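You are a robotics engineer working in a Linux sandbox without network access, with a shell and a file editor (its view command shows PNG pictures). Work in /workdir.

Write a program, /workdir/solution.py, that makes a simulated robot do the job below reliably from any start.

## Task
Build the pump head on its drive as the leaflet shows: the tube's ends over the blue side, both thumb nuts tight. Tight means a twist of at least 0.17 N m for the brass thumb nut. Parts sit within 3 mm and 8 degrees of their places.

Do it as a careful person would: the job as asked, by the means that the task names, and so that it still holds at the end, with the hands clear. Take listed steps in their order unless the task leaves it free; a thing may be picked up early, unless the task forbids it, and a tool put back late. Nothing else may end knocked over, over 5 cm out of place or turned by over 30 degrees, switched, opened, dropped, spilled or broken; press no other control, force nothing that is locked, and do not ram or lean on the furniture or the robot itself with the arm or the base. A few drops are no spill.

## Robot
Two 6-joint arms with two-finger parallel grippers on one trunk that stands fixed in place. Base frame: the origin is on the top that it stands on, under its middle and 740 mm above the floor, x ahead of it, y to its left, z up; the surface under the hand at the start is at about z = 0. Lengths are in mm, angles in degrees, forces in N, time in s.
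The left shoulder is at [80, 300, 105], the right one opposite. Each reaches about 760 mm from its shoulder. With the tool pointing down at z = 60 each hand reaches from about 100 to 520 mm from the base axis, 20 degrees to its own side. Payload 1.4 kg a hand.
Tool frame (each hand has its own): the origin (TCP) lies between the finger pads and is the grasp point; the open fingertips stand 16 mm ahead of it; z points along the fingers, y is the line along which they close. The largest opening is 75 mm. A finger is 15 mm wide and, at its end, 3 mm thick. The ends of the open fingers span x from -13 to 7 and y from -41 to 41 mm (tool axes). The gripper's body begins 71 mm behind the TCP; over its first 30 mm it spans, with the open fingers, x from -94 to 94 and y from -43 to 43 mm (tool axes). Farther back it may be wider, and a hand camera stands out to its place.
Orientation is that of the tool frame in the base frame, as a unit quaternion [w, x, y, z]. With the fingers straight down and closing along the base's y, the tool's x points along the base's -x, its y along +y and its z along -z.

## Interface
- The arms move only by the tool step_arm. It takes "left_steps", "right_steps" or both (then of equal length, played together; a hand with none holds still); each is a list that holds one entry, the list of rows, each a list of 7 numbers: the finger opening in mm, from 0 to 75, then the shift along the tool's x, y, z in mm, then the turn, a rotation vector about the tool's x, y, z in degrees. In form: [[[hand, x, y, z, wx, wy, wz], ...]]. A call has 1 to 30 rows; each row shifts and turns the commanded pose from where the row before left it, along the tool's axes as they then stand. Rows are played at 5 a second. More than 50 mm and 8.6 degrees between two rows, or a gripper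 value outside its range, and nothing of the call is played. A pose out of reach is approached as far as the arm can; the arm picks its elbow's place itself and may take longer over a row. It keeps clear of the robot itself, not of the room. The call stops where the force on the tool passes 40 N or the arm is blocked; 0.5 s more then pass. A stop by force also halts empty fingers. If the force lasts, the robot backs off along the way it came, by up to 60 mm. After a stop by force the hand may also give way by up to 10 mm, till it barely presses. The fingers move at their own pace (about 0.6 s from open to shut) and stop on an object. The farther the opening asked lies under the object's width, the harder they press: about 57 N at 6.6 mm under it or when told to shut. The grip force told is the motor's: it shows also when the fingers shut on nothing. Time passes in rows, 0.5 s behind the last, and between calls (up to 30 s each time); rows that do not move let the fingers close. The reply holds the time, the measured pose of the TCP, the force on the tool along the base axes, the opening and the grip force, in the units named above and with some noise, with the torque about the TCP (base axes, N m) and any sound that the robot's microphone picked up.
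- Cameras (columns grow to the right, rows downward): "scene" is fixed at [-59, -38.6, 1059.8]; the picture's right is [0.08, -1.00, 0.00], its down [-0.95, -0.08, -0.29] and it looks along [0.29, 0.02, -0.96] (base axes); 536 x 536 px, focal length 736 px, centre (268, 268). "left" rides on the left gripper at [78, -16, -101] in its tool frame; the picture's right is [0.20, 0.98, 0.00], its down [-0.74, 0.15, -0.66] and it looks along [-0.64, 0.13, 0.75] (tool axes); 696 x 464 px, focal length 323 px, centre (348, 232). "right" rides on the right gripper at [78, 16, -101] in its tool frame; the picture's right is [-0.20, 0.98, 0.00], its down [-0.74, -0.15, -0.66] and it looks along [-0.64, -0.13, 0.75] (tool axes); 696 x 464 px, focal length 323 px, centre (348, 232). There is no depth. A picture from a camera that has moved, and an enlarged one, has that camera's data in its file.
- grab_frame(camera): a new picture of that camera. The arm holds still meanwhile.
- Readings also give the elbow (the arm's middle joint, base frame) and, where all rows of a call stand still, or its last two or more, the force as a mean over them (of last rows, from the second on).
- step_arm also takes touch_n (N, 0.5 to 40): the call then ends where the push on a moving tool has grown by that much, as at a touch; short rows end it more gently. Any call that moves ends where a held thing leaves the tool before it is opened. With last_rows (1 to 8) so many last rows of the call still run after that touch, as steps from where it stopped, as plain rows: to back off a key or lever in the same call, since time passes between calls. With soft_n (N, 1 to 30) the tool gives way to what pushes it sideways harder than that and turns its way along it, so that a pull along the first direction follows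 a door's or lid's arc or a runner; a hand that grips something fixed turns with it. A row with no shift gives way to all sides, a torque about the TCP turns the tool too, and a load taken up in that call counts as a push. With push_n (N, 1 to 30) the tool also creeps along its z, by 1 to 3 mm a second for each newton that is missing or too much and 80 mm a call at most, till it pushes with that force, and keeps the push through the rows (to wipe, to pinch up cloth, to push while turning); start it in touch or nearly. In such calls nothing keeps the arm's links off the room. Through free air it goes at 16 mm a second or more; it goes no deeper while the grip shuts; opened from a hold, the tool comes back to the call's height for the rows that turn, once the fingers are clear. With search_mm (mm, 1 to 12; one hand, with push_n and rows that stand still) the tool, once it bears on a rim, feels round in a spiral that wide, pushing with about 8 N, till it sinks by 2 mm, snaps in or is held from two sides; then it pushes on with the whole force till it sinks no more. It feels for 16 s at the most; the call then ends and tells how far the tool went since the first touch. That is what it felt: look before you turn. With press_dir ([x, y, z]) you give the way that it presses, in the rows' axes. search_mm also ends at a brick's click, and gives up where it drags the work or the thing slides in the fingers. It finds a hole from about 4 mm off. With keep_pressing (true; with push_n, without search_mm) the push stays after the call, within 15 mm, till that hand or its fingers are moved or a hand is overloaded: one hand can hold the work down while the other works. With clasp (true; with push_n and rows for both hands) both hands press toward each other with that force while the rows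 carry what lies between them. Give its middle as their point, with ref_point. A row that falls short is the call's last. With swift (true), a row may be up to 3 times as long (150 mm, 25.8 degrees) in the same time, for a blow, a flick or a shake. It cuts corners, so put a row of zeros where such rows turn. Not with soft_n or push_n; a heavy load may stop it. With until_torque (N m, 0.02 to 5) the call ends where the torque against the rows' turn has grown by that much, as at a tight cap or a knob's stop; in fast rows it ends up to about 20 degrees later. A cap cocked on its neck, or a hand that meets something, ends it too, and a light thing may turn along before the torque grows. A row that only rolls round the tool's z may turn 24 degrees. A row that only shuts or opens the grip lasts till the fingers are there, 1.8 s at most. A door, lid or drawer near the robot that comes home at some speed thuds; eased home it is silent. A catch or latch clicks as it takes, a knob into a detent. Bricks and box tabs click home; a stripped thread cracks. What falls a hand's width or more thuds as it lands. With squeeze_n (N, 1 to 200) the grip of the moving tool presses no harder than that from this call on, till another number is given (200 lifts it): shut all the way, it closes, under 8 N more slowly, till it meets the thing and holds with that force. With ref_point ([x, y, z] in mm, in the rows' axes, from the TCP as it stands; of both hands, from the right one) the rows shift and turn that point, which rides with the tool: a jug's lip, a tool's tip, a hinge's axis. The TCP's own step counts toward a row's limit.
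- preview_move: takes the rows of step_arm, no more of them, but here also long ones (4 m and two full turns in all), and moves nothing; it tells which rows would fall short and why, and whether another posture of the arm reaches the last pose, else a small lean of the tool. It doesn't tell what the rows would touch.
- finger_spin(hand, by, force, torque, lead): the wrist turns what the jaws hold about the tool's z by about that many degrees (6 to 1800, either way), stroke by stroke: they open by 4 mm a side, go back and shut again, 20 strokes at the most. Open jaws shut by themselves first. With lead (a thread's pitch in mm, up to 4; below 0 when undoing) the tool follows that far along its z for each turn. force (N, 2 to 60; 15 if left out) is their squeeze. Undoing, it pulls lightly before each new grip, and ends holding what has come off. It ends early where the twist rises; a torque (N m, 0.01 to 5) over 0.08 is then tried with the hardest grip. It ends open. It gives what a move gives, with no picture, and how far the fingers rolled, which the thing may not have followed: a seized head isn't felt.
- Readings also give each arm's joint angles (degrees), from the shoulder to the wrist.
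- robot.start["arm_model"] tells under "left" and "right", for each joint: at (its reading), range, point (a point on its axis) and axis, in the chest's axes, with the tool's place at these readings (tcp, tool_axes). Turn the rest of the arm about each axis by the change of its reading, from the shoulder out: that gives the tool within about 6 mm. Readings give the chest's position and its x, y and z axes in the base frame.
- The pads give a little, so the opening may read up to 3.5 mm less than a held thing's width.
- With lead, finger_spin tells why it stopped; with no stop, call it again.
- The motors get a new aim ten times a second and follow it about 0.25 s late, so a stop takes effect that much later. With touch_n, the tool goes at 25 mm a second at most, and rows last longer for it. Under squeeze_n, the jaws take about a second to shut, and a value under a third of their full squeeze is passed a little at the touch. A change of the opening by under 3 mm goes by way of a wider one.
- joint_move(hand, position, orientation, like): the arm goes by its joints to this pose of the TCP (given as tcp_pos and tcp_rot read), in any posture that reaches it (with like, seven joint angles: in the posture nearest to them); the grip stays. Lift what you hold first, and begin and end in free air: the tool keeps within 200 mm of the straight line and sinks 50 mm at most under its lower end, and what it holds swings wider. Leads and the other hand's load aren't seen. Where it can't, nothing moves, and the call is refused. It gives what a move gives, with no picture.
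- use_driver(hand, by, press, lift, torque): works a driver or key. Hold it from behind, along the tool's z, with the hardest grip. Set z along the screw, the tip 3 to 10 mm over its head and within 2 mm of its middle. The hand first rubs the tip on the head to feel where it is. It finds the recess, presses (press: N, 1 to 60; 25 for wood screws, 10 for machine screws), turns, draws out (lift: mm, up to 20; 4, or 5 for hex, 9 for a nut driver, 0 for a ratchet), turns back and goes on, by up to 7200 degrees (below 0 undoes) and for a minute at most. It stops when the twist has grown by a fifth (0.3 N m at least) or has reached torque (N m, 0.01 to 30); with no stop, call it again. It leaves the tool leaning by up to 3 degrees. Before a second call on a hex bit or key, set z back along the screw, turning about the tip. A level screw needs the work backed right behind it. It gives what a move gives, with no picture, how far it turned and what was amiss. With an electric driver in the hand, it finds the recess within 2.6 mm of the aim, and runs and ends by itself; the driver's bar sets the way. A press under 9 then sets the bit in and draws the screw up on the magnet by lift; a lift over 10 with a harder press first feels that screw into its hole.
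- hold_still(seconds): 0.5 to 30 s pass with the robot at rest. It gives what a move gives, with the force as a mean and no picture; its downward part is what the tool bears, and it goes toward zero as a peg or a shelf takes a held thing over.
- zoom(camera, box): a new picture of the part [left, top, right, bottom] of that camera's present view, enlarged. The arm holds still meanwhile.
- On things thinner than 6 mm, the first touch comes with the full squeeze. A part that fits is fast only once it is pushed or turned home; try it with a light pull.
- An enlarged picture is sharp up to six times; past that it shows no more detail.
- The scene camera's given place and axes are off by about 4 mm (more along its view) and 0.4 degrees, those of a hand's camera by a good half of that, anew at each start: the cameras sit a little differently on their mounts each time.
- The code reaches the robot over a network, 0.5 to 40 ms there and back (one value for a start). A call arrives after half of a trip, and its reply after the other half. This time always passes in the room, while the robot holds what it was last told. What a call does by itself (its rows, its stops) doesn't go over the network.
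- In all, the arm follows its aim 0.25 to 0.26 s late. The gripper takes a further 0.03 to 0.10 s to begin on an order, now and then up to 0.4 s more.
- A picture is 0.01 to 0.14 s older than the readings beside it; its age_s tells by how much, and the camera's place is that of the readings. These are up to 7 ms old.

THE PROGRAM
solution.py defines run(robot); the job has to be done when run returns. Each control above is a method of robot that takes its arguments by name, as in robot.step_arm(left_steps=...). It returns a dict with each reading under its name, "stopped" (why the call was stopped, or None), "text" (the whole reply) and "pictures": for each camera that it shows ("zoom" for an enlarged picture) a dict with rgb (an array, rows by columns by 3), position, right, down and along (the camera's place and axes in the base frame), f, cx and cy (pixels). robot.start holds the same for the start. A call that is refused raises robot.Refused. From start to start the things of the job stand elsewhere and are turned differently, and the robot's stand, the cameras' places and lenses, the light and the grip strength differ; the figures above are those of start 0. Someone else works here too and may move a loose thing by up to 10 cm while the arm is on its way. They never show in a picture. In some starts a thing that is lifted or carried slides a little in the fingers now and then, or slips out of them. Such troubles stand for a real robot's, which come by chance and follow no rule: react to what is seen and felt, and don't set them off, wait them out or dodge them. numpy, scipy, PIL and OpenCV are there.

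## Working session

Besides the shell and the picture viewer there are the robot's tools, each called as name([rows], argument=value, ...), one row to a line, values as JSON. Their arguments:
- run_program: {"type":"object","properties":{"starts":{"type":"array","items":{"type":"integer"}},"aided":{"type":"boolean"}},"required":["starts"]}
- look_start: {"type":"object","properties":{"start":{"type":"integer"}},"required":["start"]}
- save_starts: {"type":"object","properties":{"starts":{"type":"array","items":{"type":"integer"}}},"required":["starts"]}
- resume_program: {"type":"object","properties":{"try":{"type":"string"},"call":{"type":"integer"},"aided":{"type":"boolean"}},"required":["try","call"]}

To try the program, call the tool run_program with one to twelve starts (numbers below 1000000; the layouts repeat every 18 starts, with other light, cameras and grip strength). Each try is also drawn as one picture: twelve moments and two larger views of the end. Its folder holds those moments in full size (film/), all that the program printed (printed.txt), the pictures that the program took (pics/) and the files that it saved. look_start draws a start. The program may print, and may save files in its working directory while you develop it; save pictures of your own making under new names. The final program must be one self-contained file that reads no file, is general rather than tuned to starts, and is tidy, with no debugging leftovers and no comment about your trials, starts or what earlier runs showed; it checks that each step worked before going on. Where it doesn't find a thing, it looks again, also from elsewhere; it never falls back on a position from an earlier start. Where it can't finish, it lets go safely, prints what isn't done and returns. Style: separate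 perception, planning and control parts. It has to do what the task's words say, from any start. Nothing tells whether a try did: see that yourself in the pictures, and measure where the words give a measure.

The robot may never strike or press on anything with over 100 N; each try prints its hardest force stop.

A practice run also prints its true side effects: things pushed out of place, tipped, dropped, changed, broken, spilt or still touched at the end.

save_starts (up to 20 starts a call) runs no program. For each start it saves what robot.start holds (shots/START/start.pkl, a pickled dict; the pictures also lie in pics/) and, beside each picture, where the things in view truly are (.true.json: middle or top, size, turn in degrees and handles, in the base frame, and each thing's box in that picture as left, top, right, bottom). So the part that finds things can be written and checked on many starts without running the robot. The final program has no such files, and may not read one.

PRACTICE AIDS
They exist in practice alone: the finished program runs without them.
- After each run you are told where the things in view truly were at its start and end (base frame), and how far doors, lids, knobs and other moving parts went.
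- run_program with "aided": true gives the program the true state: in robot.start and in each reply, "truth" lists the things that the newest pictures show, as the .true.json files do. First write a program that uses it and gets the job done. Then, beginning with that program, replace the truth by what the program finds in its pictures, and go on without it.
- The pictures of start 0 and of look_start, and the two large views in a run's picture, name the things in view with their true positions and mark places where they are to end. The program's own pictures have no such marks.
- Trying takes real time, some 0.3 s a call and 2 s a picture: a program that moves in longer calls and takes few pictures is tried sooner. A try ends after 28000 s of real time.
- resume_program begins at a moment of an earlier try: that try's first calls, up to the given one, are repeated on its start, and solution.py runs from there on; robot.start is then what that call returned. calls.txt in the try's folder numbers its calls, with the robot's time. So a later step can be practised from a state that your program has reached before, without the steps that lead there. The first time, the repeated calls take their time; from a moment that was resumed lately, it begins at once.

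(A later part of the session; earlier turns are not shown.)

View /workdir/tmp/a.png

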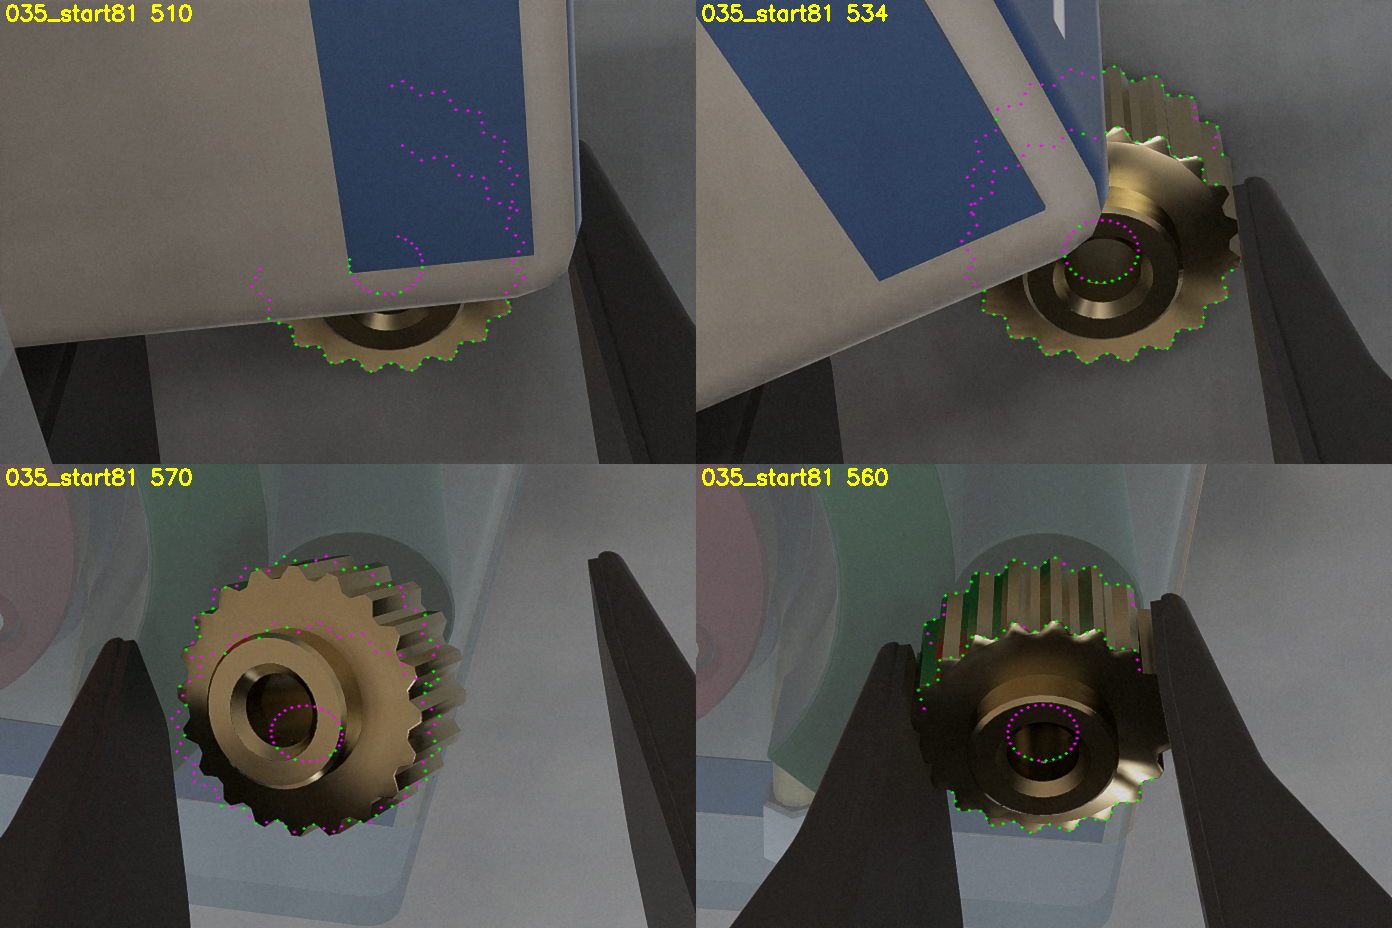

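```bash
cd /workdir; grep -H -E "left the tool|not in the hand|thud" runs/0{21,30,35}_start*/trace.txt | cut -c1-260; awk '$1>=318 && $1<=345' runs/035_start81/trace.txt | grep -v -E "choose" | cut -c1-200
```

```text
runs/021_start39/trace.txt:  46    72s     !! stopped step_arm stopped in row 8 (left hand): the held thing left the tool; the commanded pose is now the measured one
runs/021_start39/trace.txt:  47    72s     SETBACK in see_held the rotor is not in the hand as it should be
runs/021_start39/trace.txt:  82   101s     SETBACK in see_held the rotor is not in the hand as it should be
runs/021_start39/trace.txt:  84   103s     >> step_arm ['time: 102.8', "left joints allow a turn about the tool's z of: [110.0, -150.0]", 'heard: thud']
runs/021_start49/trace.txt:  80   102s     SETBACK in see_held the roller is not in the hand as it should be
runs/021_start49/trace.txt: 454   508s     SETBACK in see_held the nut is not in the hand as it should be
runs/021_start50/trace.txt: 136   176s     SETBACK in see_held the roller is not in the hand as it should be
runs/021_start50/trace.txt: 225   284s     SETBACK in see_held the roller is not in the hand as it should be
runs/030_start56/trace.txt: 228   283s     !! stopped step_arm stopped in row 10 (right hand): the held thing left the tool; the commanded pose is now the measured one
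runs/030_start56/trace.txt: 228   283s     SETBACK in travel the right arm was stopped on its way: stopped in row 10 (right hand): the held thing left the tool; the commanded pose is now the measured one
runs/030_start64/trace.txt: 273   337s       !! stopped step_arm stopped in row 12 (left hand): the held thing left the tool; the commanded pose is now the measured one
runs/030_start64/trace.txt: 273   337s       SETBACK in travel the left arm was stopped on its way: stopped in row 12 (left hand): the held thing left the tool; the commanded pose is now the measured one
runs/030_start64/trace.txt: 308   372s       !! stopped step_arm stopped in row 9 (right hand): the held thing left the tool; the commanded pose is now the measured one
runs/030_start64/trace.txt: 308   372s       SETBACK in travel the right arm was stopped on its way: stopped in row 9 (right hand): the held thing left the tool; the commanded pose is now the measured one
runs/035_start81/trace.txt: 333   433s     SETBACK in see_held the nut is not in the hand as it should be
runs/035_start81/trace.txt: 334   434s     !! stopped step_arm stopped in row 1 (right hand): the held thing left the tool; the commanded pose is now the measured one
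runs/035_start83/trace.txt: 456   704s       !! stopped step_arm stopped in row 23 (right hand): the held thing left the tool; the commanded pose is now the measured one
runs/035_start83/trace.txt: 456   704s       >> step_arm ['time: 704.5', "right joints allow a turn about the tool's z of: [180.0, -60.0]", 'heard: thud', 'stopped in row 23 (right hand): the held thing left the tool; the commanded pose is now the measured one
runs/035_start83/trace.txt: 456   704s       SETBACK in travel the right arm was stopped on its way: stopped in row 23 (right hand): the held thing left the tool; the commanded pose is now the measured one
 318   413s       r slide -> miss [-0.71  0.24 -3.86] F [-0.3, -2.5, -1.9] T [0.04, 0.0, 0.04]
 319   413s       refine drive s0.76 v0.9 pic319 moved [ 0.6  2.8  0.3  0.2 -0.2  0.1]
 319   413s     r see_drive -> bias [ 2.42  0.38 -0.61  1.49  2.79  4.27 -1.65  1.4   0.93]
 320   413s       refine cover s0.92 v0.8 pic320 moved [-0.2 -0.6 -0.5  0.1  0.3  0. ]
 320   413s     r see_placed -> cover[-0.2 -0.6 91.5] y0.0 t0.4
 320   413s  fasten (seat[-54.   0.  97.])
 320   413s    plan (seat[-54.   0.  97.])
 320   413s    plan -> (right nut[379.7 -41.9 0.8] y-4.0 t1.0 seat[-54.   0.  97.]) cpu 69
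 320   413s   r pick (nut[379.7 -41.9 0.8] y-4.0 t1.0 seat[-54.   0.  97.])
 321   420s     r travel -> q [ 38.  36.  71.  66.  87. -20.] at [378. -40.  64.]
 322   420s       hunt nut s0.91 v1.0 pic322 moved [-23.3  27.2 -10.8  -1.5   1.1 -10.9]
 323   420s       refine nut s0.93 v1.0 pic323 moved [-0.1 -0.5  0.8 -0.6  1.6  9.2]
 323   420s       refine nut s0.93 v1.0 pic323 moved [-0.2 -0.5  0.8 -0.5  1.6  4.7]
 323   420s       refine nut s0.93 v1.0 pic323 moved [-0.2 -0.5  0.8 -0.4  1.6  0.3]
 323   420s       refine nut s0.93 v1.0 pic323 moved [-0.3 -0.5  0.8 -0.4  1.6 -4.2]
 323   420s     r see_loose -> nut[349.2 -21.6 0.8] y-5.7 t3.1
 324   422s     r slide -> miss [0.39 0.05 2.32] F [-2.6, -2.7, -1.1] T [0.0, 0.0, 0.02]
 325   424s     r settle -> miss [-0.45 -0.36  0.77] rot [-0.08 -0.39  0.26]
 326   424s       refine nut s0.35 v1.0 pic326 moved [-0.8  0.1  1.3  0.3  1.6  3.2]
 326   424s       refine nut s0.90 v1.0 pic326 moved [-1.2  0.5  2.6 -0.5 -0.6  4.9]
 326   424s       refine nut s0.91 v1.0 pic326 moved [-1.2  0.6  2.6 -0.5 -0.6  0.4]
 326   424s       refine nut s0.35 v1.0 pic326 moved [-0.4  0.3  2.   2.1  0.8  1.9]
 329   429s     r settle -> miss [-0.53  0.26  1.68] rot [ 0.72 -0.28 -0.23]
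 330   431s     r slide -> miss [0.37 0.73 0.69] F [0.5, 0.0, 0.8] T [-0.04, 0.05, 0.01]
 330   431s     r lower -> 0.7
 332   433s     r slide -> miss [ 0.43  0.47 -6.25] F [-2.1, -1.0, -0.6] T [0.0, 0.01, -0.02]
 333   433s     SETBACK in see_held the nut is not in the hand as it should be
 333   433s  recover ()
 333   433s   l get_clear ()
 334   434s     !! stopped step_arm stopped in row 1 (right hand): the held thing left the tool; the commanded pose is now the measured one
 335   435s   r get_clear ()
 338   438s     r slide -> miss [ 1.02  0.18 -1.13] F [1.7, 1.0, 0.5] T [0.0, 0.01, 0.03]
 338   438s  locate_drive ()
 338   438s    withdraw ()
 339   442s     r travel -> q [ -7. -28. 100.  81.  90.  -0.] at [ 234. -319.  238.]
 340   442s  fasten (seat[-54.   0.  97.])
 340   442s    plan (seat[-54.   0.  97.])
 340   442s    plan -> (right nut[222.6 -162.7 5.0] y-0.6 t4.0 seat[-54.   0.  97.]) cpu 72
 340   442s   r meet_drive ()
 341   446s     r travel -> q [57.  2. 87. 84. 90. -0.] at [202. -81. 192.]
 342   446s       match fingertips s0.90 v1.0 pic342 moved [-0.  0.  0.  0. -0. -0.]
 343   446s       hunt drive s0.87 v1.0 pic343 moved [-1.5 -4.3 -5.8 -2.3 -1.5  1.7]
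 343   446s     r see_drive -> bias [ 2.31  0.89 -1.93  2.29  3.04  3.54 -1.38  2.19  2.13]
 344   446s       refine drive s0.84 v1.0 pic344 moved [ 0.1  0.   0.   0.  -0.1  0. ]
 344   446s     r see_drive -> bias [ 2.35  0.87 -1.9   2.26  3.09  3.58 -1.42  2.18  2.1 ]
 344   446s   r pick (nut[222.6 -162.7 5.0] y-0.6 t4.0 seat[-54.   0.  97.])
 345   451s     r travel -> q [ 36.  -7. 126.  57.  93.  34.] at [ 222. -160.   65.]
```

```bash
cd /workdir; cat src/h_plan.py; cat src/e_find.py
```

```text
# ---------------------------------------------------------------- planning: grasps and seats

class Grip:
    """How a kind of part is held: its width between the fingers, and tool poses in its frame, each with a cost.

    A part with a drop is let go that far over its seat, where the fingers would otherwise meet something.
    """

    def __init__(self, width, grasps, costs, drop=0.0):
        self.width, self.grasps, self.costs, self.drop = width, np.array(grasps), np.array(costs), drop
        self.opening, self.let_go = min(width + 14, 75.0), width + 8


ALL_ROUND = [((0, 0), heading) for heading in range(0, 360, 10)]
TRACK_WALL = [(around(38.5, 0, start=angle, end=angle, count=1)[0, :2], angle + side)
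              for angle in range(40, 141, 10) for side in (-90, 90)]


def grip_from_above(width, tips, spots=ALL_ROUND, lean_cost=0.1, drop=0.0):
    """Grasps at spots, each a place and a heading, with the fingertips so high on the part."""
    grasps, costs = [], []
    for (place, heading), lean in itertools.product(spots, range(-20, 31, 5)):
        turn = tool_down(heading, lean)
        dip = min((turn @ [x, 0, 4])[2] for x in (-4.5, 7))
        grasps.append(pose(np.array([*place, tips - dip]) - turn @ [0, 0, 12], turn))
        costs.append(lean_cost * abs(lean))
    return Grip(width, grasps, costs, drop)


def grip_lying(width, height):
    """Grasps across a round part that lies with its x down: leaning toward its top, or as a last resort from above."""
    turns = [tool_down(*way) for way in ((0, 65), (0, 70), (180, -55), (180, -62), (0, 90), (180, -90), (0, 105), (180, -105))]
    return Grip(width, [pose(UP * height - turn @ [1, 0, 12], turn) for turn in turns], [0, 1, 0, 1, 15, 15, 16, 16])


GRIPS = {ROTOR: grip_from_above(50, 1.5), ROLLER: grip_from_above(19, 4.0), DISC: grip_from_above(50, 1.2),
         TRACK: grip_from_above(12, 25.0, TRACK_WALL, drop=3.5), COVER: grip_from_above(20, 10.0),
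         NUT: grip_from_above(24.5, 4.5, lean_cost=0.2)}
LYING_GRIPS = {ROLLER: grip_lying(19, 8.0), NUT: grip_lying(24.5, 9.5)}
TWIST = grip_from_above(24.5, 6.0, ALL_ROUND[:1], lean_cost=0.2)


def grip_for(part):
    return LYING_GRIPS[part.model] if part.lying and part.model in LYING_GRIPS else GRIPS.get(part.model)


def reach_cost(kinematics, tools, rise):
    """A cost for working at tool poses and so far above them: infinite out of reach, small well inside it."""
    joints = np.array([kinematics.inverse(shifted(tools, UP * z)) for z in (0, rise, rise + 40)])
    margin, gap = kinematics.margin(joints[:2]).min(0), body_gap(kinematics, joints)
    gap = np.where(np.isnan(joints[2, ..., 2]), gap[:2].min(0), gap.min(0))
    cost = np.maximum(9 - margin, 0) ** 2 / 15 + np.maximum(20 - gap, 0) ** 2 / 25
    cost += (np.maximum(55 - joints[0, ..., 2], 0) / 10) ** 2 + np.abs(joints[0, ..., 5]) / 200
    return np.where((margin > 2.0) & (gap > -3.0), cost, np.inf)


class Seat:
    """Where a part belongs on the thing that carries it; the entry is how far above that it first touches."""

    def __init__(self, model, carrier, offset, entry):
        self.model, self.carrier, self.offset, self.entry = model, carrier, offset, entry
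        self.turns = np.arange(0, 360, model.period or 15)

    def frame(self, turn=0.0):
        return self.carrier.frame @ pose(self.offset, yaw=turn)

    def tools(self, grasps):
        """The tool's pose for each of the grasps and each of the seat's turns."""
        return np.array([self.frame(turn) @ grasps for turn in self.turns]).swapaxes(0, 1)

    def costs(self, kinematics, tools):
        return reach_cost(kinematics, tools, self.entry + 6)

    def entered(self, place):
        """Whether a part that is so placed in the seat's frame has got past the first touch."""
        return place[2, 3] < self.entry - 2.5

    def holds(self, frame):
        """Whether a part at that pose sits in the seat."""
        place = inv(self.frame()) @ frame
        turned_by = abs(wrap(yaw_of(place), self.model.period)) if self.model.period > 20 else 0
        return np.hypot(*place[:2, 3]) < 2.5 and place[2, 3] < 2.2 and tilt_of(place) < 5 and turned_by < 8


class Thread(Seat):
    """A nut's seat. Its turns run clockwise, and a turn is the better the longer a stroke can go on from it."""

    STEP, STROKE = 7.5, 20

    def __init__(self, carrier, stud):
        super().__init__(NUT, carrier, (*stud, DECK + 39), 7)
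        self.turns = np.arange(0, -360, -self.STEP)

    def entered(self, place):
        aside = np.hypot(*place[:2, 3])
        return aside < 2.3 and place[2, 3] < self.entry - 0.8 - 4 * max(aside - 1.3, 0)

    def centres(self, frame):
        place = inv(self.frame()) @ frame
        return np.hypot(*place[:2, 3]) < 3 and place[2, 3] < self.entry + 2 and tilt_of(place) < 12

    def costs(self, kinematics, tools):
        costs = super().costs(kinematics, tools)
        ahead = np.array([np.roll(costs, -i, 1) for i in range(self.STROKE + 1)])
        within = np.logical_and.accumulate(ahead < np.inf)
        steps = within.sum(0) - 1
        strain = np.where(within, ahead, 0).sum(0) / np.maximum(steps, 1)
        return np.where(steps >= 6, costs + strain + 120 / np.maximum(steps, 1) - 120 / self.STROKE, np.inf)


class Spot(Seat):
    """A free place on the table. A part held at too steep a lean is left there to tip upright, or if steeper still, lying."""

    def __init__(self, model, place):
        super().__init__(model, Thing(None, pose(place)), (0, 0, 0), 10)
        self.turns = np.arange(0, 360, 15)

    def tools(self, grasps):
        middle, limited = UP * self.model.height / 2, []
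        for grasp in grasps:
            lean = math.degrees(math.atan2(-grasp[2, 0], -grasp[2, 2]))
            excess = lean - np.clip(lean, -25, 36) if -66 < lean < 77 else math.copysign(90, lean)
            dip = self.model.radius * abs(math.sin(math.radians(excess))) - middle[2] * (1 - math.cos(math.radians(excess)))
            limited.append(shifted(turned(grasp, grasp[:3, 1] * excess, middle), UP * dip))
        return super().tools(np.array(limited))


class Planner:
    """Chooses how one arm takes a part and brings it to its seat, shying from tool poses at which it has failed."""

    def __init__(self, space, eye, failures, part, grip):
        self.space, self.kinematics, self.eye, self.failures = space, space.kinematics, eye, failures
        self.part, self.grip = part, grip

    def doubt(self, tool):
        return sum(6 * math.exp(-(((tool - failed) * [2, 2, 2, 0.025]) ** 2).sum()) for failed in self.failures)

    def hidden(self, tool):
        """The share of the part that the hand's camera cannot see."""
        return self.space.hidden(apply(self.part.frame, self.part.model.cloud[::3]), apply(tool, self.eye))

    def pick_cost(self, tool):
        hidden = self.hidden(shifted(tool, UP * 30))
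        cost = 12 * hidden + (40 * self.hidden(shifted(tool, UP * 120)) if hidden else 0)
        return cost + self.space.crowding(tool, self.grip.opening, 40, self.part.corners[:, 2].min()) + self.doubt(tool)

    def seat_cost(self, tool, seat):
        last = shifted(tool, UP * self.grip.drop)
        return self.space.crowding(last, self.grip.let_go, max(seat.entry + 8, 20), 0.0) + self.doubt(tool)

    def overlook(self):
        """A tool pose high above the part, from which the camera sees all of its top."""
        top, options = apply(self.part.frame, UP * DECK), []
        x, y = top[:2] - self.kinematics.base
        for aside, nearer in itertools.product((0, -40, 40, -80, 80), (0, 45)):
            turn, in_view = tool_down(math.degrees(math.atan2(y, x)) + aside), np.array([-20, 0, 135 - nearer])
            tool = eased(self.kinematics, pose(top - turn @ in_view, turn), pivot=in_view)
            cost = reach_cost(self.kinematics, tool, 0) + 15 * self.hidden(tool) + self.doubt(tool)
            options.append((cost + abs(aside) / 40 + nearer / 15, tool))
        return min(options, key=first)[1]

    def choose(self, seat, near=None):
        """The cheapest grasp as (cost, grasp); near is a tool pose that it should stay close to."""
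        picks, places = self.part.frame @ self.grip.grasps, seat.tools(self.grip.grasps)
        costs = (self.grip.costs + reach_cost(self.kinematics, picks, 15))[:, None] + seat.costs(self.kinematics, places)
        if near is not None:
            costs += np.linalg.norm(picks[:, :3, :3] - near[:3, :3], axis=(1, 2))[:, None] * 5
        at_pick, at_seat, best = {}, {}, (np.inf, None)
        for i, j in zip(*np.unravel_index(np.argsort(costs, None), costs.shape)):
            least = min(at_pick.values(), default=0), min(at_seat.values(), default=0)
            if costs[i, j] + (sum(least) if len(at_pick) > 12 else 0) >= best[0]:
                break
            if i not in at_pick:
                at_pick[i] = self.pick_cost(picks[i])
            if costs[i, j] + at_pick[i] + least[1] < best[0]:
                key = tuple(np.round(places[i, j, :3].ravel() * ([8, 8, 8, 0.3] * 3)))
                if key not in at_seat:
                    at_seat[key] = self.seat_cost(places[i, j], seat)
                best = min(best, (costs[i, j] + at_pick[i] + at_seat[key], self.grip.grasps[i]), key=first)
        return best

    def turn_for(self, seat, grasp):
        """The number of the best of the seat's turns for a grasp, with its cost."""
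        tools = seat.tools(grasp[None])
        costs = [cost + self.seat_cost(tool, seat) if cost < np.inf else cost
                 for tool, cost in zip(tools[0], seat.costs(self.kinematics, tools)[0])]
        return int(np.argmin(costs)), min(costs)

    def onward_costs(self, spot, seat):
        """For each turn in which the part may be left on a spot, a cost for reaching it there and then its seat."""
        grasps = self.grip.grasps
        later = self.grip.costs + seat.costs(self.kinematics, seat.tools(grasps)).min(1)
        return (reach_cost(self.kinematics, spot.tools(grasps), 15) + later[:, None]).min(0)

    def stroke(self, thread, start, step=Thread.STEP):
        """Tool poses from a start clockwise round a stud, as far as the arm reaches and the hand is free."""
        tools = np.array([turned(start, UP * -step * i, thread.frame()[:3, 3]) for i in range(thread.STROKE + 1)])
        free = self.kinematics.margin(self.kinematics.inverse(tools)) > 1.0
        free &= self.space.clearance(shifted(tools, UP * 5), self.grip.opening) > 2.0
        return tools[:max(np.logical_and.accumulate(free).sum(), 3)]

    def twisting_grasp(self, thread):
        """The tool's pose in a thread's frame from which the best stroke begins, as (cost, grasp)."""
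        options = [(*self.turn_for(thread, grasp), cost, grasp) for grasp, cost in zip(TWIST.grasps, TWIST.costs)]
        turn, cost, extra, grasp = min(options, key=lambda option: option[1] + option[2])
        return cost + extra, pose(yaw=thread.turns[turn]) @ grasp


def free_spots(space, model, bases, clutter, count=3):
    """Places on the table with room for a part, handy for the arms that stand at the bases, the best first."""
    grid = table_grid((20, 480), (-420, 421), 15.0, 3.0).reshape(-1, 3)
    room = space.room(grid, model.radius + 60)
    if len(clutter):
        room = np.minimum(room, KDTree(clutter[:, :2]).query(grid[:, :2])[0])
    merit = np.where(room > model.radius + 4, np.minimum(room - model.radius, 45), -np.inf) - np.abs(grid[:, 1]) / 20
    for base in bases:
        merit -= 10 * ((np.linalg.norm(grid[:, :2] - base, axis=1) - 300) / 110) ** 4
    spots = []
    while len(spots) < count and merit.max() > -np.inf:
        place = grid[merit.argmax()]
        spots.append(Spot(model, place * [1, 1, 0]))
        merit[np.linalg.norm(grid - place, axis=1) < 70] = -np.inf
    return spots


# ---------------------------------------------------------------- planning: where to look

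LOOKOUTS = [np.array([swing, *shape, 90.0, roll]) for swing in (-10, 15, 40, 65, 90)
            for shape in ((0, 95, 85), (20, 68, 85)) for roll in (-105, -55, 0, 55, 105)]


class Search:
    """Keeps count of how likely each part of the table is to hold a missing thing of each kind."""

    def __init__(self, models):
        self.points = table_grid((-20, 540), (-560, 561), 20.0, 15.0).reshape(-1, 3)
        self.chance = {model: np.ones(len(self.points)) for model in models}
        self.looks = []

    def suspect(self, thing, spread, weight):
        if thing.model in self.chance:
            bell = np.exp(-((self.points - thing.middle)[:, :2] ** 2).sum(1) / 2 / spread ** 2) + 1e-9
            self.chance[thing.model] += weight * bell / bell.sum()

    def sight(self, view, screens):
        """Which points a view shows well, and from another side than the earlier looks did."""
        shown = in_sight(view, self.points, 0.1 * view.f) & ~screened(self.points, view.eye, screens, 18.0)
        for frame, seen in self.looks:
            if np.abs(frame - view.frame).max() < 30:
                shown &= ~seen
        return shown

    def gain(self, view, screens, models):
        seen = self.sight(view, screens)
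        return sum(self.chance[model][seen].sum() / self.chance[model].sum() for model in models)

    def note(self, view, screens):
        seen = self.sight(view, screens)
        self.looks.append((view.frame, seen))
        for chance in self.chance.values():
            chance[seen] *= 0.15


# ---------------------------------------------------------------- perception: finding things on the table

class Clue:
    """How a kind of thing shows from afar: a patch of some colour at some height, set off from a ring around it.

    A fit is sought within reach of the patch, in turns a step apart, and is believed if it scores over sure.
    """

    def __init__(self, count, look, height, patch, surround, least, reach, step, sure):
        self.count, self.look, self.height, self.patch, self.surround = count, np.float32(look), height, patch, surround
        self.least, self.reach, self.step, self.sure = least, reach, step, sure


CLUES = {DRIVE: Clue(1, (1.1, 0.2, -1.0), DECK, (0, 50), (95, 115), 0.05, 30, 4, 0.65),
         BOARDS[1]: Clue(1, (-1.0, -0.3, 0.8), 6, (0, 95), None, 0.1, 60, 3, 0.66),
         BOARDS[0]: Clue(1, (-1.0, -0.3, 0.8), 6, (0, 75), None, 0.1, 60, 3, 0.66),
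         TRACK: Clue(1, GREEN, 30, (25, 50), (70, 90), 0.05, 25, 6, 0.6),
         DISC: Clue(1, RED, 16, (0, 22), (34, 44), 0.15, 12, 15, 0.6),
         NUT: Clue(2, (0.3, 0.7, -1.0), 14, (0, 11), (18, 28), 0.14, 8, 9, 0.76),
         ROLLER: Clue(3, LIGHT, 16, (3.5, 9), (12, 22), 0.14, 7, 20, 0.73),
         ROTOR: Clue(1, (0, -0.2, -0.8), 10, (0, 22), (32, 42), 0.15, 14, 12, 0.66),
         COVER: Clue(1, DARK, 24, (0, 8), (17, 25), 0.25, 10, 4, 0.7)}


def table_grid(xs, ys, cell, z):
    return np.stack(np.meshgrid(np.arange(*xs, cell), np.arange(*ys, cell), [z]), -1)[:, :, 0]


def in_sight(view, points, border=2.0):
    """Which points a view shows steeply enough to tell where they are."""
    rays = points - view.eye
    return view.contains(view.project(points), border) & ((rays ** 2).sum(-1) * math.radians(view.doubt) < -45 * rays[..., 2])


def commonest(colours):
    """The commonest among logarithmic colours that are neither dark nor far from grey."""
    tints = colours - colours.mean(1, keepdims=True)
    light = colours.mean(1) > np.percentile(colours.mean(1), 80) - 0.5
    centre = np.zeros(3)
    for width in (0.06, 0.04, 0.03, 0.02):
        weights = light * np.exp(-(((tints - centre) / width) ** 2).sum(1) / 2) + 1e-12
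        centre = np.average(tints, 0, weights)
    return np.average(colours, 0, weights)


class TableMap:
    """A view laid out flat on the table, as the logarithm of each colour over the table's own."""

    CELL = 2.0

    def __init__(self, view, screens):
        self.view = view
        self.points = table_grid((-140, 700), (-690, 690), self.CELL, 15.0)
        self.shown = in_sight(view, self.points)
        for screen in screens:
            self.blank(screen)
        self.colours = np.log(view.sample(view.project(self.points), 1.0).clip(0) + 12)
        if self.shown[::3, ::3].any():
            self.colours -= commonest(self.colours[::3, ::3][self.shown[::3, ::3]])

    def blank(self, screen):
        """Leaves out what a screen hides."""
        coarse = self.points[1::3, 1::3]
        hidden = screened(coarse.reshape(-1, 3), self.view.eye, [screen], 3.0).reshape(coarse.shape[:2])
        self.shown &= ~hidden.repeat(3, 0).repeat(3, 1)

    def mean_over(self, values, radii, sector=(0, 360)):
        """The mean of the shown values over a part of a ring around each cell, and the share of it that is shown."""
        n = int(radii[1] / self.CELL) + 1
        x, y = np.mgrid[-n:n + 1, -n:n + 1] * self.CELL
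        kernel = np.float32((np.hypot(x, y) >= radii[0]) & (np.hypot(x, y) < radii[1])
                            & ((np.degrees(np.arctan2(y, x)) - sector[0]) % 360 < sector[1]))
        total, share = (cv2.filter2D(np.float32(v * self.shown), -1, kernel / kernel.sum()) for v in (values, 1))
        return total / np.maximum(share, 0.05), share

    def spots(self, clue):
        """Places that answer to a clue, the best first."""
        values = self.colours @ clue.look
        answer, share = self.mean_over(values, clue.patch)
        if clue.surround:
            sides = np.sort([self.mean_over(values, clue.surround, (start, 45))[0] for start in range(0, 360, 45)], 0)
            answer = answer - sides[-2]
        answer = answer * np.clip(share * 2.5 - 1, 0, 1)
        size = int(clue.patch[1] / self.CELL) | 1
        peaks = (answer == cv2.dilate(answer, np.ones((size, size)))) & (answer > clue.least)
        return self.view.on_level(self.view.project(self.points[peaks][np.argsort(-answer[peaks])]), clue.height)

    def clutter(self):
        """Points on whatever is not bare table."""
        grey = self.colours.mean(-1)
        odd = self.shown & ((np.ptp(self.colours, axis=-1) > 0.16) | (grey > 0.28))
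        return self.points[::4, ::4][cv2.erode(np.uint8(odd), np.ones((5, 5)))[::4, ::4] > 0]


def rests(model, place):
    """For each way in which a model may rest at a place, its poses."""
    ways = [[pose(place, yaw=yaw) for yaw in np.arange(0, max(model.period, 1), CLUES[model].step)]]
    if model in (ROLLER, NUT):
        lying = pose([-model.height / 2, 0, model.radius], rot([0, 90, 0]))
        ways.append([pose(place, yaw=yaw) @ lying for yaw in range(0, 180 if model is ROLLER else 360, 15)])
    return ways


def footing(view, model, spot, things):
    """The place on the table or on a board at which a model rests if its patch shows at a spot."""
    height, floor = CLUES[model].height, 0.0
    for level in (6.0, 14.0) if model in PARTS else ():
        under = view.on_level(view.project(spot), level + height - 4) * [1, 1, 0] + UP * (level - 1)
        if any(thing.model in BOARDS and thing.distance(under) < 0 for thing in things):
            floor = level
    return view.on_level(view.project(spot), height + floor) * [1, 1, 0] + UP * floor


def examine(view, model, poses, reach, screens):
    """Fits a model that rests near one of the poses; what is hidden of it counts against the fit."""
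    places = np.array([frame[:3, 3] for frame in poses])
    crop = view.cropped(np.vstack([places, places + UP * model.height]), model.radius * 1.3 + reach + 10,
                        25 / model.radius ** 0.7)
    may_tilt = model in (ROTOR, DISC, TRACK, COVER)
    tilt = 8.0 if may_tilt else 5.0 if model in PARTS else view.doubt
    spread = [6, 6, 2 + 2 * view.doubt, tilt, tilt, 8]
    fit = hunt(crop, model, poses, reach, spread, screens, 0.8, 0.45, rounds=3 * may_tilt)
    if reach > 20:
        level = pose(view.on_level(view.project(fit.frame[:3, 3]), poses[0][2, 3]), yaw=yaw_of(fit.frame))
        fit = max(fit, match(crop, model, variants(level, view, (-3, 0, 3)), min(reach / 3, 20), spread, screens))
    return Fit(fit.frame, fit.score * min(fit.share / (0.6 if model.radius > 20 else 0.8), 1), fit.share)


def find_leaflet(view, screens):
    """The leaflet stands somewhere on the far side of the table and faces the robot."""
    poses = [pose([x, y, 0], yaw=yaw) for x in range(500, 720, 50) for y in range(-350, 351, 50) for yaw in range(-114, -65, 4)]
    fit = examine(view, LEAFLET, poses, 45, screens)
    return [Thing(LEAFLET, fit.frame)] if fit.score > 0.7 else []


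def candidates(table, model, things, screens):
    """Fits of a model at the places that answer to its clue, as (fit, model)."""
    clue, view = CLUES[model], table.view
    spots = table.spots(clue)[:missing(model, things) + (7 if clue.surround else 2)] if missing(model, things) else []
    places = [footing(view, model, spot, things) for spot in spots]
    return [(max(examine(view, model, poses, clue.reach, screens) for poses in rests(model, place)), model) for place in places]


def missing(model, things):
    return max(CLUES[model].count - sum(thing.model is model for thing in things), 0)


def scan(view, known, screens, shunned=()):
    """Finds in a view the things that are neither known nor shunned; gives the sure ones and the doubtful ones."""
    things = known + ([] if any(thing.model is LEAFLET for thing in known) else find_leaflet(view, screens))
    screens = screens + [thing.screen for thing in things if thing.model not in BOARDS]
    table, doubtful = TableMap(view, screens), []
    for rivals in ((DRIVE,), BOARDS, (TRACK,), (DISC,), (NUT,), (ROLLER,), (ROTOR,), (COVER,)):
        found = [candidate for model in rivals for candidate in candidates(table, model, things, screens)]
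        for fit, model in sorted(found, key=first, reverse=True):
            thing = Thing(model, fit.frame)
            if not missing(model, things) or any(thing.may_be(other, view) for other in [*things, *doubtful, *shunned]):
                continue
            if fit.score > CLUES[model].sure:
                things.append(thing)
                if model not in BOARDS:
                    screens.append(thing.screen)
                    table.blank(thing.screen)
            elif fit.score > CLUES[model].sure - 0.15:
                doubtful.append(thing)
    return things[len(known):], doubtful
```

```bash
cd /workdir; cat src/g_space.py; cat src/f_camera.py; awk '$1>=222 && $1<=232' runs/035_start74/trace.txt | grep -v -E "choose|refine" | cut -c1-260
```

```text
# ---------------------------------------------------------------- planning: free space and paths

MAST = Solid([cylinder(52, 0, 40), cylinder(46, 40, 95),
              np.vstack([around(24, 80), around(30, 650, (-170, 0))])])
ARM_BASES = Solid([piece for y in (-300, 300)
                   for piece in (cylinder(50, 0, 165, (65, y)), block((25, 95), (y - 100, y + 100), (0, 20)))])

# The robot keeps its hands off itself by rough shapes: balls (x, y, z, radius) in tool axes, and round-ended rods.
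HAND_BALLS = [(x, side * y, z, radius) for side in (1, -1)
              for x, y, z, radius in ((-1, 36, -1, 18), (-2, 52, -61, 22), (-35, 27, -66, 47), (-77, 44, -74, 32))]
BODY_RODS = [((0, 0, 0), (0, 0, 26), 50), ((9, 0, 80), (-267, 0, 650), 18),
             ((60, 231, 46), (60, 369, 46), 38), ((60, -231, 46), (60, -369, 46), 38)]


def body_gap(kinematics, joints):
    """How far the hand is from where the robot would hold it back, for one posture or a stack of postures."""
    tool, points, _ = kinematics.chain(joints, NO_BIAS)
    balls = np.array(HAND_BALLS + [(83, -19 * kinematics.side, -121, 24)])
    centres = balls[:, :3] @ tool[..., :3, :3].swapaxes(-1, -2) + tool[..., None, :3, 3]
    gaps = []
    for start, end, radius in BODY_RODS + [(points[..., 1:2, :], points[..., 2:3, :], 40)]:
        along, out = np.subtract(end, start), centres - start
        share = np.clip((out * along).sum(-1, keepdims=True) / (along * along).sum(-1, keepdims=True), 0, 1)
        gaps.append((np.linalg.norm(out - share * along, axis=-1) - radius - balls[:, 3]).min(-1))
    return np.nan_to_num(np.min(gaps, 0), nan=-90.0)


@functools.lru_cache(maxsize=None)
def hand_cloud(opening, side):
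    """Points on the hand in tool axes, closer together toward the fingertips."""
    fingers = [finger_pieces(s, opening) for s in (1, -1)]
    return np.vstack([Solid([f[0] for f in fingers]).cloud(4.0), Solid([f[1] for f in fingers]).cloud(8.0),
                      Solid(hand_solid(opening).pieces[2:4] + hand_solid(opening).pieces[6:]
                            + [block((66, 94), (-16 * side - 14, -16 * side + 14), (-118, -86))]).cloud(16.0)])


def arm_solid(kinematics, joints):
    tool, points, _ = kinematics.chain(joints)
    around_joint = block((-45, 45), (-45, 45), (-45, 45))
    links = [np.vstack([a + around_joint, b + around_joint]) for a, b in zip(points[1:4], points[2:5])]
    return Solid(links + [apply(tool, block((-98, 94), (-64, 64), (-170, -50))), apply(tool, block((-52, 7), (-58, 58), (-50, 16)))])


@functools.lru_cache(maxsize=None)
def fence(low, high):
    """Walls that keep the hands between two values of y."""
    return Solid([block((-600, 1200), ys, (0, 900)) for ys in ((low - 500, low), (high, high + 500))])


def eased(kinematics, tool, margin=3.0, radius=0.0, pivot=(0, 0, 16)):
    """A tool pose leaned out or in just enough to come within reach, and raised by what a load of that radius dips."""
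    pivot = apply(tool, pivot)
    axis = np.cross(unit([*(pivot[:2] - kinematics.base), 0]), UP)
    for lean in sorted(range(69, -30, -1), key=abs):
        leaned = shifted(turned(tool, axis * lean, pivot), UP * radius * math.sin(math.radians(abs(lean))))
        if kinematics.margin(kinematics.inverse(leaned)) >= margin:
            return leaned
    return tool


class Space:
    """What one arm must keep clear of: the table, the robot, and the solids given with their poses."""

    def __init__(self, kinematics, obstacles):
        self.kinematics = kinematics
        self.obstacles = [(solid, inv(frame)) for solid, frame in obstacles] + [(MAST, np.eye(4)), (ARM_BASES, np.eye(4))]

    def wrist_cloud(self, frames):
        """The wrist motor, which stands out from the hand in the plane of the arm."""
        wrist = frames[:, :3, :3] @ self.kinematics.wrist + frames[:, :3, 3]
        across = unit(np.cross(UP, wrist - [*self.kinematics.base, 0]))
        out = unit(np.cross(frames[:, :3, 2], across))
        axes = np.stack([out, across, np.cross(out, across)], 1)
        return wrist[:, None] + block((30, 65, 100), (-32, 0, 32), (-32, 32)) @ axes

    def points(self, frames, opening, load=None):
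        frames = np.reshape(frames, (-1, 4, 4))
        cloud = hand_cloud(round(opening), self.kinematics.side)
        cloud = cloud if load is None else np.vstack([cloud, load])
        points = cloud @ frames[:, :3, :3].transpose(0, 2, 1) + frames[:, None, :3, 3]
        return np.concatenate([points, self.wrist_cloud(frames)], 1)

    def clearance(self, frames, opening, load=None):
        """For each tool pose, the least distance of the hand (and the load's points) from anything."""
        points = self.points(frames, opening, load)
        gaps = [solid.distance(apply(back, points)).min(-1) for solid, back in self.obstacles]
        return np.min(gaps + [points[..., 2].min(1)], 0)

    def crowding(self, frame, opening, rise, floor):
        """A cost for coming down onto a tool pose, which grows with everything that the hand passes closely."""
        points = self.points([shifted(frame, UP * z) for z in (0, rise / 2, rise)], opening).reshape(-1, 3)
        gaps = np.concatenate([solid.gaps(apply(back, points), 14.0) for solid, back in self.obstacles]
                              + [[min(points[:, 2].min() - floor, 14.0)]])
        return ((14 - gaps) ** 3 / 1000).sum() + 10 * np.maximum(0.5 - gaps, 0).max()

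    def hidden(self, points, eye):
        """The share of the points that the obstacles hide from the eye."""
        return screened(points, eye, [(solid, inv(back), -1.0) for solid, back in self.obstacles]).mean()

    def room(self, points, reach):
        """How far each point is from the nearest obstacle."""
        return np.min([solid.distance(apply(back, points), reach) for solid, back in self.obstacles], 0)

    def tightness(self, stops, opening, load, wanted=25.0):
        """The share by which a way along postures lacks the room wanted; less is wanted near ends that are tight."""
        path = self.joined(stops)
        frames = self.kinematics.forward(path)
        gaps = np.minimum(self.clearance(frames, opening, load), body_gap(self.kinematics, path) + 15)
        run = np.concatenate([[0], np.cumsum(np.linalg.norm(np.diff(frames[:, :3, 3], axis=0), axis=1))])
        needed = np.minimum(wanted, np.minimum(gaps[0] + 0.3 * run, gaps[-1] + 0.3 * (run[-1] - run)) - 3)
        return ((needed - gaps) / (np.maximum(needed, 0) + 10)).max()

    def route(self, start, goal, opening, load=None):
        """A way between two postures as (tightness, stops): straight, over cruising postures, or else bent by trial."""
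        def cruise(joints, lift):
            return np.array([joints[0], lift, 82 - lift * 0.75, 80, 90, joints[5]])

        def raised(joints, by):
            return joints + [0, -by * 0.3, -by * 0.7, by * 0.4, 0, 0]

        def rated(between):
            stops = [start, *np.clip(np.reshape(between, (-1, 6)), *(self.kinematics.limits + [3, -3]).T), goal]
            return self.tightness(stops, opening, load), stops

        options = [[]] + [[raised(start, by), raised(goal, by)] for by in (10, 20)]
        for lift in (0, -25):
            a, b = cruise(start, lift), cruise(goal, lift)
            options += [[a], [b], [a, b], [raised(start, 12), a, b, raised(goal, 12)]]
        ways, dice = [], np.random.default_rng(0)
        for between in options:
            ways.append(rated(between))
            if ways[-1][0] <= 0:
                return ways[-1]
        best = min(ways, key=first)
        for count in range(240):
            if best[0] < 0.1 + count / 800:
                break
            between = best[1][1:-1] if count % 2 else []
            if not len(between):
                shares = np.sort(dice.choice([0, 0.3, 0.7, 1], (2, 6)), 0)
                between = [raised(start + (goal - start) * share, dice.uniform(0, 20)) for share in shares]
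            best = min(best, rated(between + dice.normal(size=np.shape(between)) * dice.uniform(0, 10)), key=first)
        return best

    @staticmethod
    def joined(stops, step=3.0):
        legs = [np.linspace(a, b, int(np.abs(b - a).max() / step) + 2)[1:] for a, b in zip(stops, stops[1:])]
        return np.vstack([stops[0], *legs])


# ---------------------------------------------------------------- perception: cameras

class Camera:
    """Takes whole or enlarged pictures, with the table's grey balanced to the same grey in each."""

    DOUBT, TILES = 0.5, 3

    def __init__(self, robot, name):
        self.robot, self.name = robot, name
        self.lens = View(robot.start["pictures"][name], doubt=self.DOUBT)
        self.balance = 128.0 / table_colour(self.lens)

    @property
    def frame(self):
        return self.lens.frame

    def lens_at(self, frame):
        """A view that tells where points would show with the camera at that pose."""
        view = copy.copy(self.lens)
        view.frame = frame
        return view

    def whole(self):
        return View(self.robot.grab_frame(camera=self.name)["pictures"][self.name], self.balance, self.frame, self.DOUBT)

    def enlarged(self, middle, width):
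        size = self.lens.size
        half = np.clip(width, size[0] / 6, size[0]) * size / size[0] / 2
        middle = np.clip(middle, half, size - half)
        box = np.clip([*(middle - half), *(middle + half)], 0, [*size, *size]).tolist()
        return View(self.robot.zoom(camera=self.name, box=box)["pictures"]["zoom"], self.balance, self.frame, self.DOUBT)

    def mosaic(self):
        """The whole picture, put together from enlarged ones that are all made equally bright."""
        whole, times = self.whole(), self.TILES
        (w, h), centre = whole.size, whole.centre * times
        rgb = cv2.resize(whole.rgb, None, fx=times, fy=times)
        for corner in np.ndindex(times, times):
            tile = self.enlarged((np.array(corner) + 0.5) * whole.size / times, w / times + 2)
            scale, (x, y) = whole.f * times / tile.f, corner * whole.size
            warp = np.column_stack([np.eye(2) * scale, centre - 0.5 - (tile.centre - 0.5) * scale - [x, y]])
            sharp = cv2.warpAffine(tile.rgb, warp, (w, h), flags=cv2.INTER_CUBIC, borderMode=cv2.BORDER_REPLICATE)
            rgb[y:y + h, x:x + w] = sharp * np.median((rgb[y:y + h, x:x + w].sum(-1) + 1) / (np.abs(sharp.sum(-1)) + 1))
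        return View(dict(rgb=rgb, f=whole.f * times, cx=centre[0], cy=centre[1]), frame=self.frame, doubt=self.DOUBT)

    def close_up(self, points, border):
        """A picture enlarged to hold the points, with so many millimetres around them."""
        pixels = np.clip(self.lens_at(self.frame).project(points), 0, self.lens.size)
        extent = np.ptp(pixels, axis=0) + 2 * border * self.lens.f / np.linalg.norm(points.mean(0) - self.frame[:3, 3])
        return self.enlarged((pixels.min(0) + pixels.max(0)) / 2, (extent / self.lens.size).max() * self.lens.size[0])


class HandCamera(Camera):
    """A camera on a hand. Its mount is measured against the open fingertips."""

    DOUBT, TILES = 2.5, 2

    def __init__(self, robot, arm):
        super().__init__(robot, arm.hand)
        self.arm = arm
        self.mount = inv(arm.tool) @ self.lens.frame
        self.mount_score = 0.0

    @property
    def frame(self):
        return self.arm.tool @ self.mount

    def calibrate(self):
        tool = self.arm.tool
        view = self.close_up(apply(tool, block((-22, 7), (-44, 44), (-5, 16))), 12)
        fit = match(view, FINGERTIPS, variants(tool, view, depths=range(-9, 10, 3)), 9, [4, 4, 4, 0.2, 0.2, 0.2])
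        if fit.score > max(self.mount_score, 0.6):
            self.mount, self.mount_score = inv(fit.frame) @ view.frame, fit.score
        return self.mount_score > 0.85


def table_colour(view):
    """The commonest colour among the lighter parts of the table in a view."""
    pixels = view.project(table_grid((0, 480), (-450, 450), 6.0, 0.0))
    colours = view.sample(pixels[view.contains(pixels, 2)]) + 1
    shades = np.log(colours[colours.sum(1) > 0.55 * np.percentile(colours.sum(1), 80)])
    tints = shades - shades.mean(1, keepdims=True)
    weights = np.ones(len(tints))
    for width in (0.1, 0.05, 0.03, 0.03):
        weights = np.exp(-(((tints - np.average(tints, 0, weights)) / width) ** 2).sum(1) / 2) + 1e-12
    return np.exp(np.average(shades, 0, weights))
 223   288s     r settle -> miss [-0.21  0.13  0.78] rot [ 1.42 -0.02 -0.13]
 224   290s     r slide -> miss [-0.8  -0.15  0.1 ] F [-0.2, 0.7, 0.0] T [0.01, 0.01, 0.0]
 224   290s     r lower -> 0.1
 226   292s     r slide -> miss [ 1.29 -4.78 -7.68] F [0.2, -1.2, -2.0] T [-0.01, -0.03, -0.04]
 227   292s     r see_held -> hold [ 8.09 38.41 40.78] axis [-14.73  -0.58 -55.37] width 12.6
 227   292s   r put_down ((spot[125.0 75.0 0.0] y0.0 t0.0))
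 228   295s     !! stopped step_arm stopped in row 7 (right hand): the arm was blocked (forearm on something outside); the commanded pose is now the measured one
 228   295s     SETBACK in travel the right arm was stopped on its way: stopped in row 7 (right hand): the arm was blocked (forearm on something outside); the commanded pose is now the measured one
 228   295s  recover ()
 228   295s   l get_clear ()
 230   297s   r get_clear ()
 232   298s   r put_down ((spot[440.0 -360.0 0.0] y0.0 t0.0 spot[125.0 75.0 0.0] y0.0 t0.0 spot[230.0 -360.0 0.0] y0.0 t0.0))
```

```bash
cd /workdir
sed -n 1,145p src/a_geom.py
```

```text
import copy
import functools
import itertools
import math

import cv2
import numpy as np
from scipy.spatial import ConvexHull, KDTree
from scipy.spatial.transform import Rotation

HANDS = ("left", "right")
UP = np.array([0.0, 0.0, 1.0])
NO_BIAS = np.zeros(9)


def unit(v):
    v = np.asarray(v, float)
    return v / np.maximum(np.linalg.norm(v, axis=-1, keepdims=True), 1e-12)


def first(items):
    return items[0]


def wrap(angle, period=360.0):
    return (angle + period / 2) % period - period / 2


def rot(vector_deg):
    return cv2.Rodrigues(np.radians(np.asarray(vector_deg, float)))[0]


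def rotvec(matrix):
    return Rotation.from_matrix(matrix[:3, :3]).as_rotvec(degrees=True)


def pose(position=(0, 0, 0), rotation=None, yaw=0.0):
    out = np.eye(4)
    out[:3, :3] = rot([0, 0, yaw]) if rotation is None else rotation
    out[:3, 3] = position
    return out


def inv(frame):
    turn = frame[:3, :3].T
    return pose(-turn @ frame[:3, 3], turn)


def apply(frame, points):
    return np.asarray(points, float) @ frame[:3, :3].T + frame[:3, 3]


def shifted(frame, shift):
    out = np.array(frame)
    out[..., :3, 3] += shift
    return out


def turned(frame, vector_deg, pivot):
    turn = rot(vector_deg)
    return pose(pivot - turn @ pivot, turn) @ frame


def yaw_of(frame):
    return math.degrees(math.atan2(frame[1, 0] - frame[0, 1], frame[0, 0] + frame[1, 1]))


def tilt_of(frame):
    return math.degrees(math.acos(np.clip(frame[2, 2], -1, 1)))


def tool_down(heading, lean=0.0):
    """Fingers down, the hand camera looking along the heading; a lean swings the fingertips that way."""
    return rot([0, 0, heading]) @ rot([0, 180 - lean, 0])


class Kinematics:
    """Closed-form kinematics of one arm. Its bias is how far the six joints and the base truly stand from the readings."""

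    def __init__(self, model, chest):
        keep = [0, 1, 3, 4, 5, 6]
        self.at = np.array(model["at"])[keep]
        self.limits = np.array(model["range"])[keep]
        self.points = np.array(model["point"])[keep] + chest
        self.axes = unit(np.array(model["axis"])[keep])
        self.twists = np.zeros((6, 4, 4))
        self.twists[:, :3, :3] = np.cross(np.eye(3), self.axes[:, None])
        self.twists[:, :3, 3] = np.cross(self.points, self.axes)
        u, _, vt = np.linalg.svd(np.array(model["tool_axes"]).T)
        self.tool = pose(np.array(model["tcp"]) + chest, u @ vt)
        self.side = -np.sign(self.axes[0, 2])
        self.bias = NO_BIAS
        square = np.array([0, 0, 90, 90, 90, 0.0])
        tool, points, _ = self.chain(square)
        self.base = points[0, :2]
        self.shoulder = points[1] - [*self.base, 0]
        self.upper = points[2, 2] - points[1, 2]
        fore = points[3] - points[2]
        self.fore = math.hypot(fore[0], fore[2])
        self.crank = math.atan2(fore[0], fore[2])
        self.link = points[3, 2] - points[4, 2]
        self.wrist = apply(inv(tool), [points[5, 0], points[5, 1], points[4, 2]])

    def chain(self, joints, bias=None):
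        """Tool pose, and a point and direction for each joint's axis, for one posture or a stack of postures."""
        bias = self.bias if bias is None else bias
        turns = np.radians(joints + bias[:6] - self.at)[..., None, None]
        motions = np.eye(4) + np.sin(turns) * self.twists + (1 - np.cos(turns)) * (self.twists @ self.twists)
        frames = shifted(np.stack(list(itertools.accumulate(np.moveaxis(motions, -3, 0), np.matmul)), -3), bias[6:])
        points, axes = (np.einsum("...ij,...j->...i", frames[..., :3, :3], v) for v in (self.points, self.axes))
        return frames[..., -1, :, :] @ self.tool, points + frames[..., :3, 3], axes

    def forward(self, joints):
        return self.chain(joints)[0]

    def jacobian(self, joints):
        """Shift (mm) and turn (degrees) of the tool for one degree of each joint."""
        tool, points, axes = self.chain(joints)
        return np.vstack([np.radians(np.cross(axes, tool[:3, 3] - points)).T, axes.T])

    def inverse(self, frames):
        """Joint angles for one pose or a stack of poses; not-a-number where it is too far."""
        x, z = frames[..., :3, 0], frames[..., :3, 2]
        wrist = frames[..., :3, :3] @ self.wrist + frames[..., :3, 3] - [*self.base, 0] - self.bias[6:]
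        azimuth = np.arctan2(wrist[..., 1], wrist[..., 0])
        c, s = np.cos(azimuth), np.sin(azimuth)
        out, across = np.stack([c, s, 0 * c], -1), np.stack([-s, c, 0 * c], -1)
        pitch = np.arctan2((z * out).sum(-1), z[..., 2]) % (2 * np.pi)
        swing = np.arcsin(np.clip((z * across).sum(-1), -1, 1))
        r = np.hypot(wrist[..., 0], wrist[..., 1]) - self.shoulder[0] - self.link * np.sin(pitch)
        h = wrist[..., 2] - self.shoulder[2] - self.link * np.cos(pitch)
        with np.errstate(invalid="ignore"):
            bend = np.arccos((r * r + h * h - self.upper ** 2 - self.fore ** 2) / (2 * self.upper * self.fore))
        lift = np.arctan2(r, h) - np.arctan2(self.fore * np.sin(bend), self.upper + self.fore * np.cos(bend))
        elbow = bend - self.crank + np.pi / 2
        normal = out * np.cos(pitch)[..., None] - UP * np.sin(pitch)[..., None]
        roll = np.arctan2((np.cross(normal, x) * z).sum(-1), (normal * x).sum(-1))
        return np.degrees(np.stack([-self.side * azimuth, lift, elbow, pitch - lift - elbow,
                                    np.pi / 2 + self.side * swing, -self.side * roll], -1)) - self.bias[:6]

    def margin(self, joints):
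        """Degrees to the nearest joint limit or to a stretched elbow; negative where out of reach."""
        low = np.maximum(self.limits[:, 0], [-150, -90, 24, -90, 0, -180])
        room = np.minimum(joints - low, self.limits[:, 1] - joints).min(-1)
        return np.nan_to_num(room, nan=-90.0)
```

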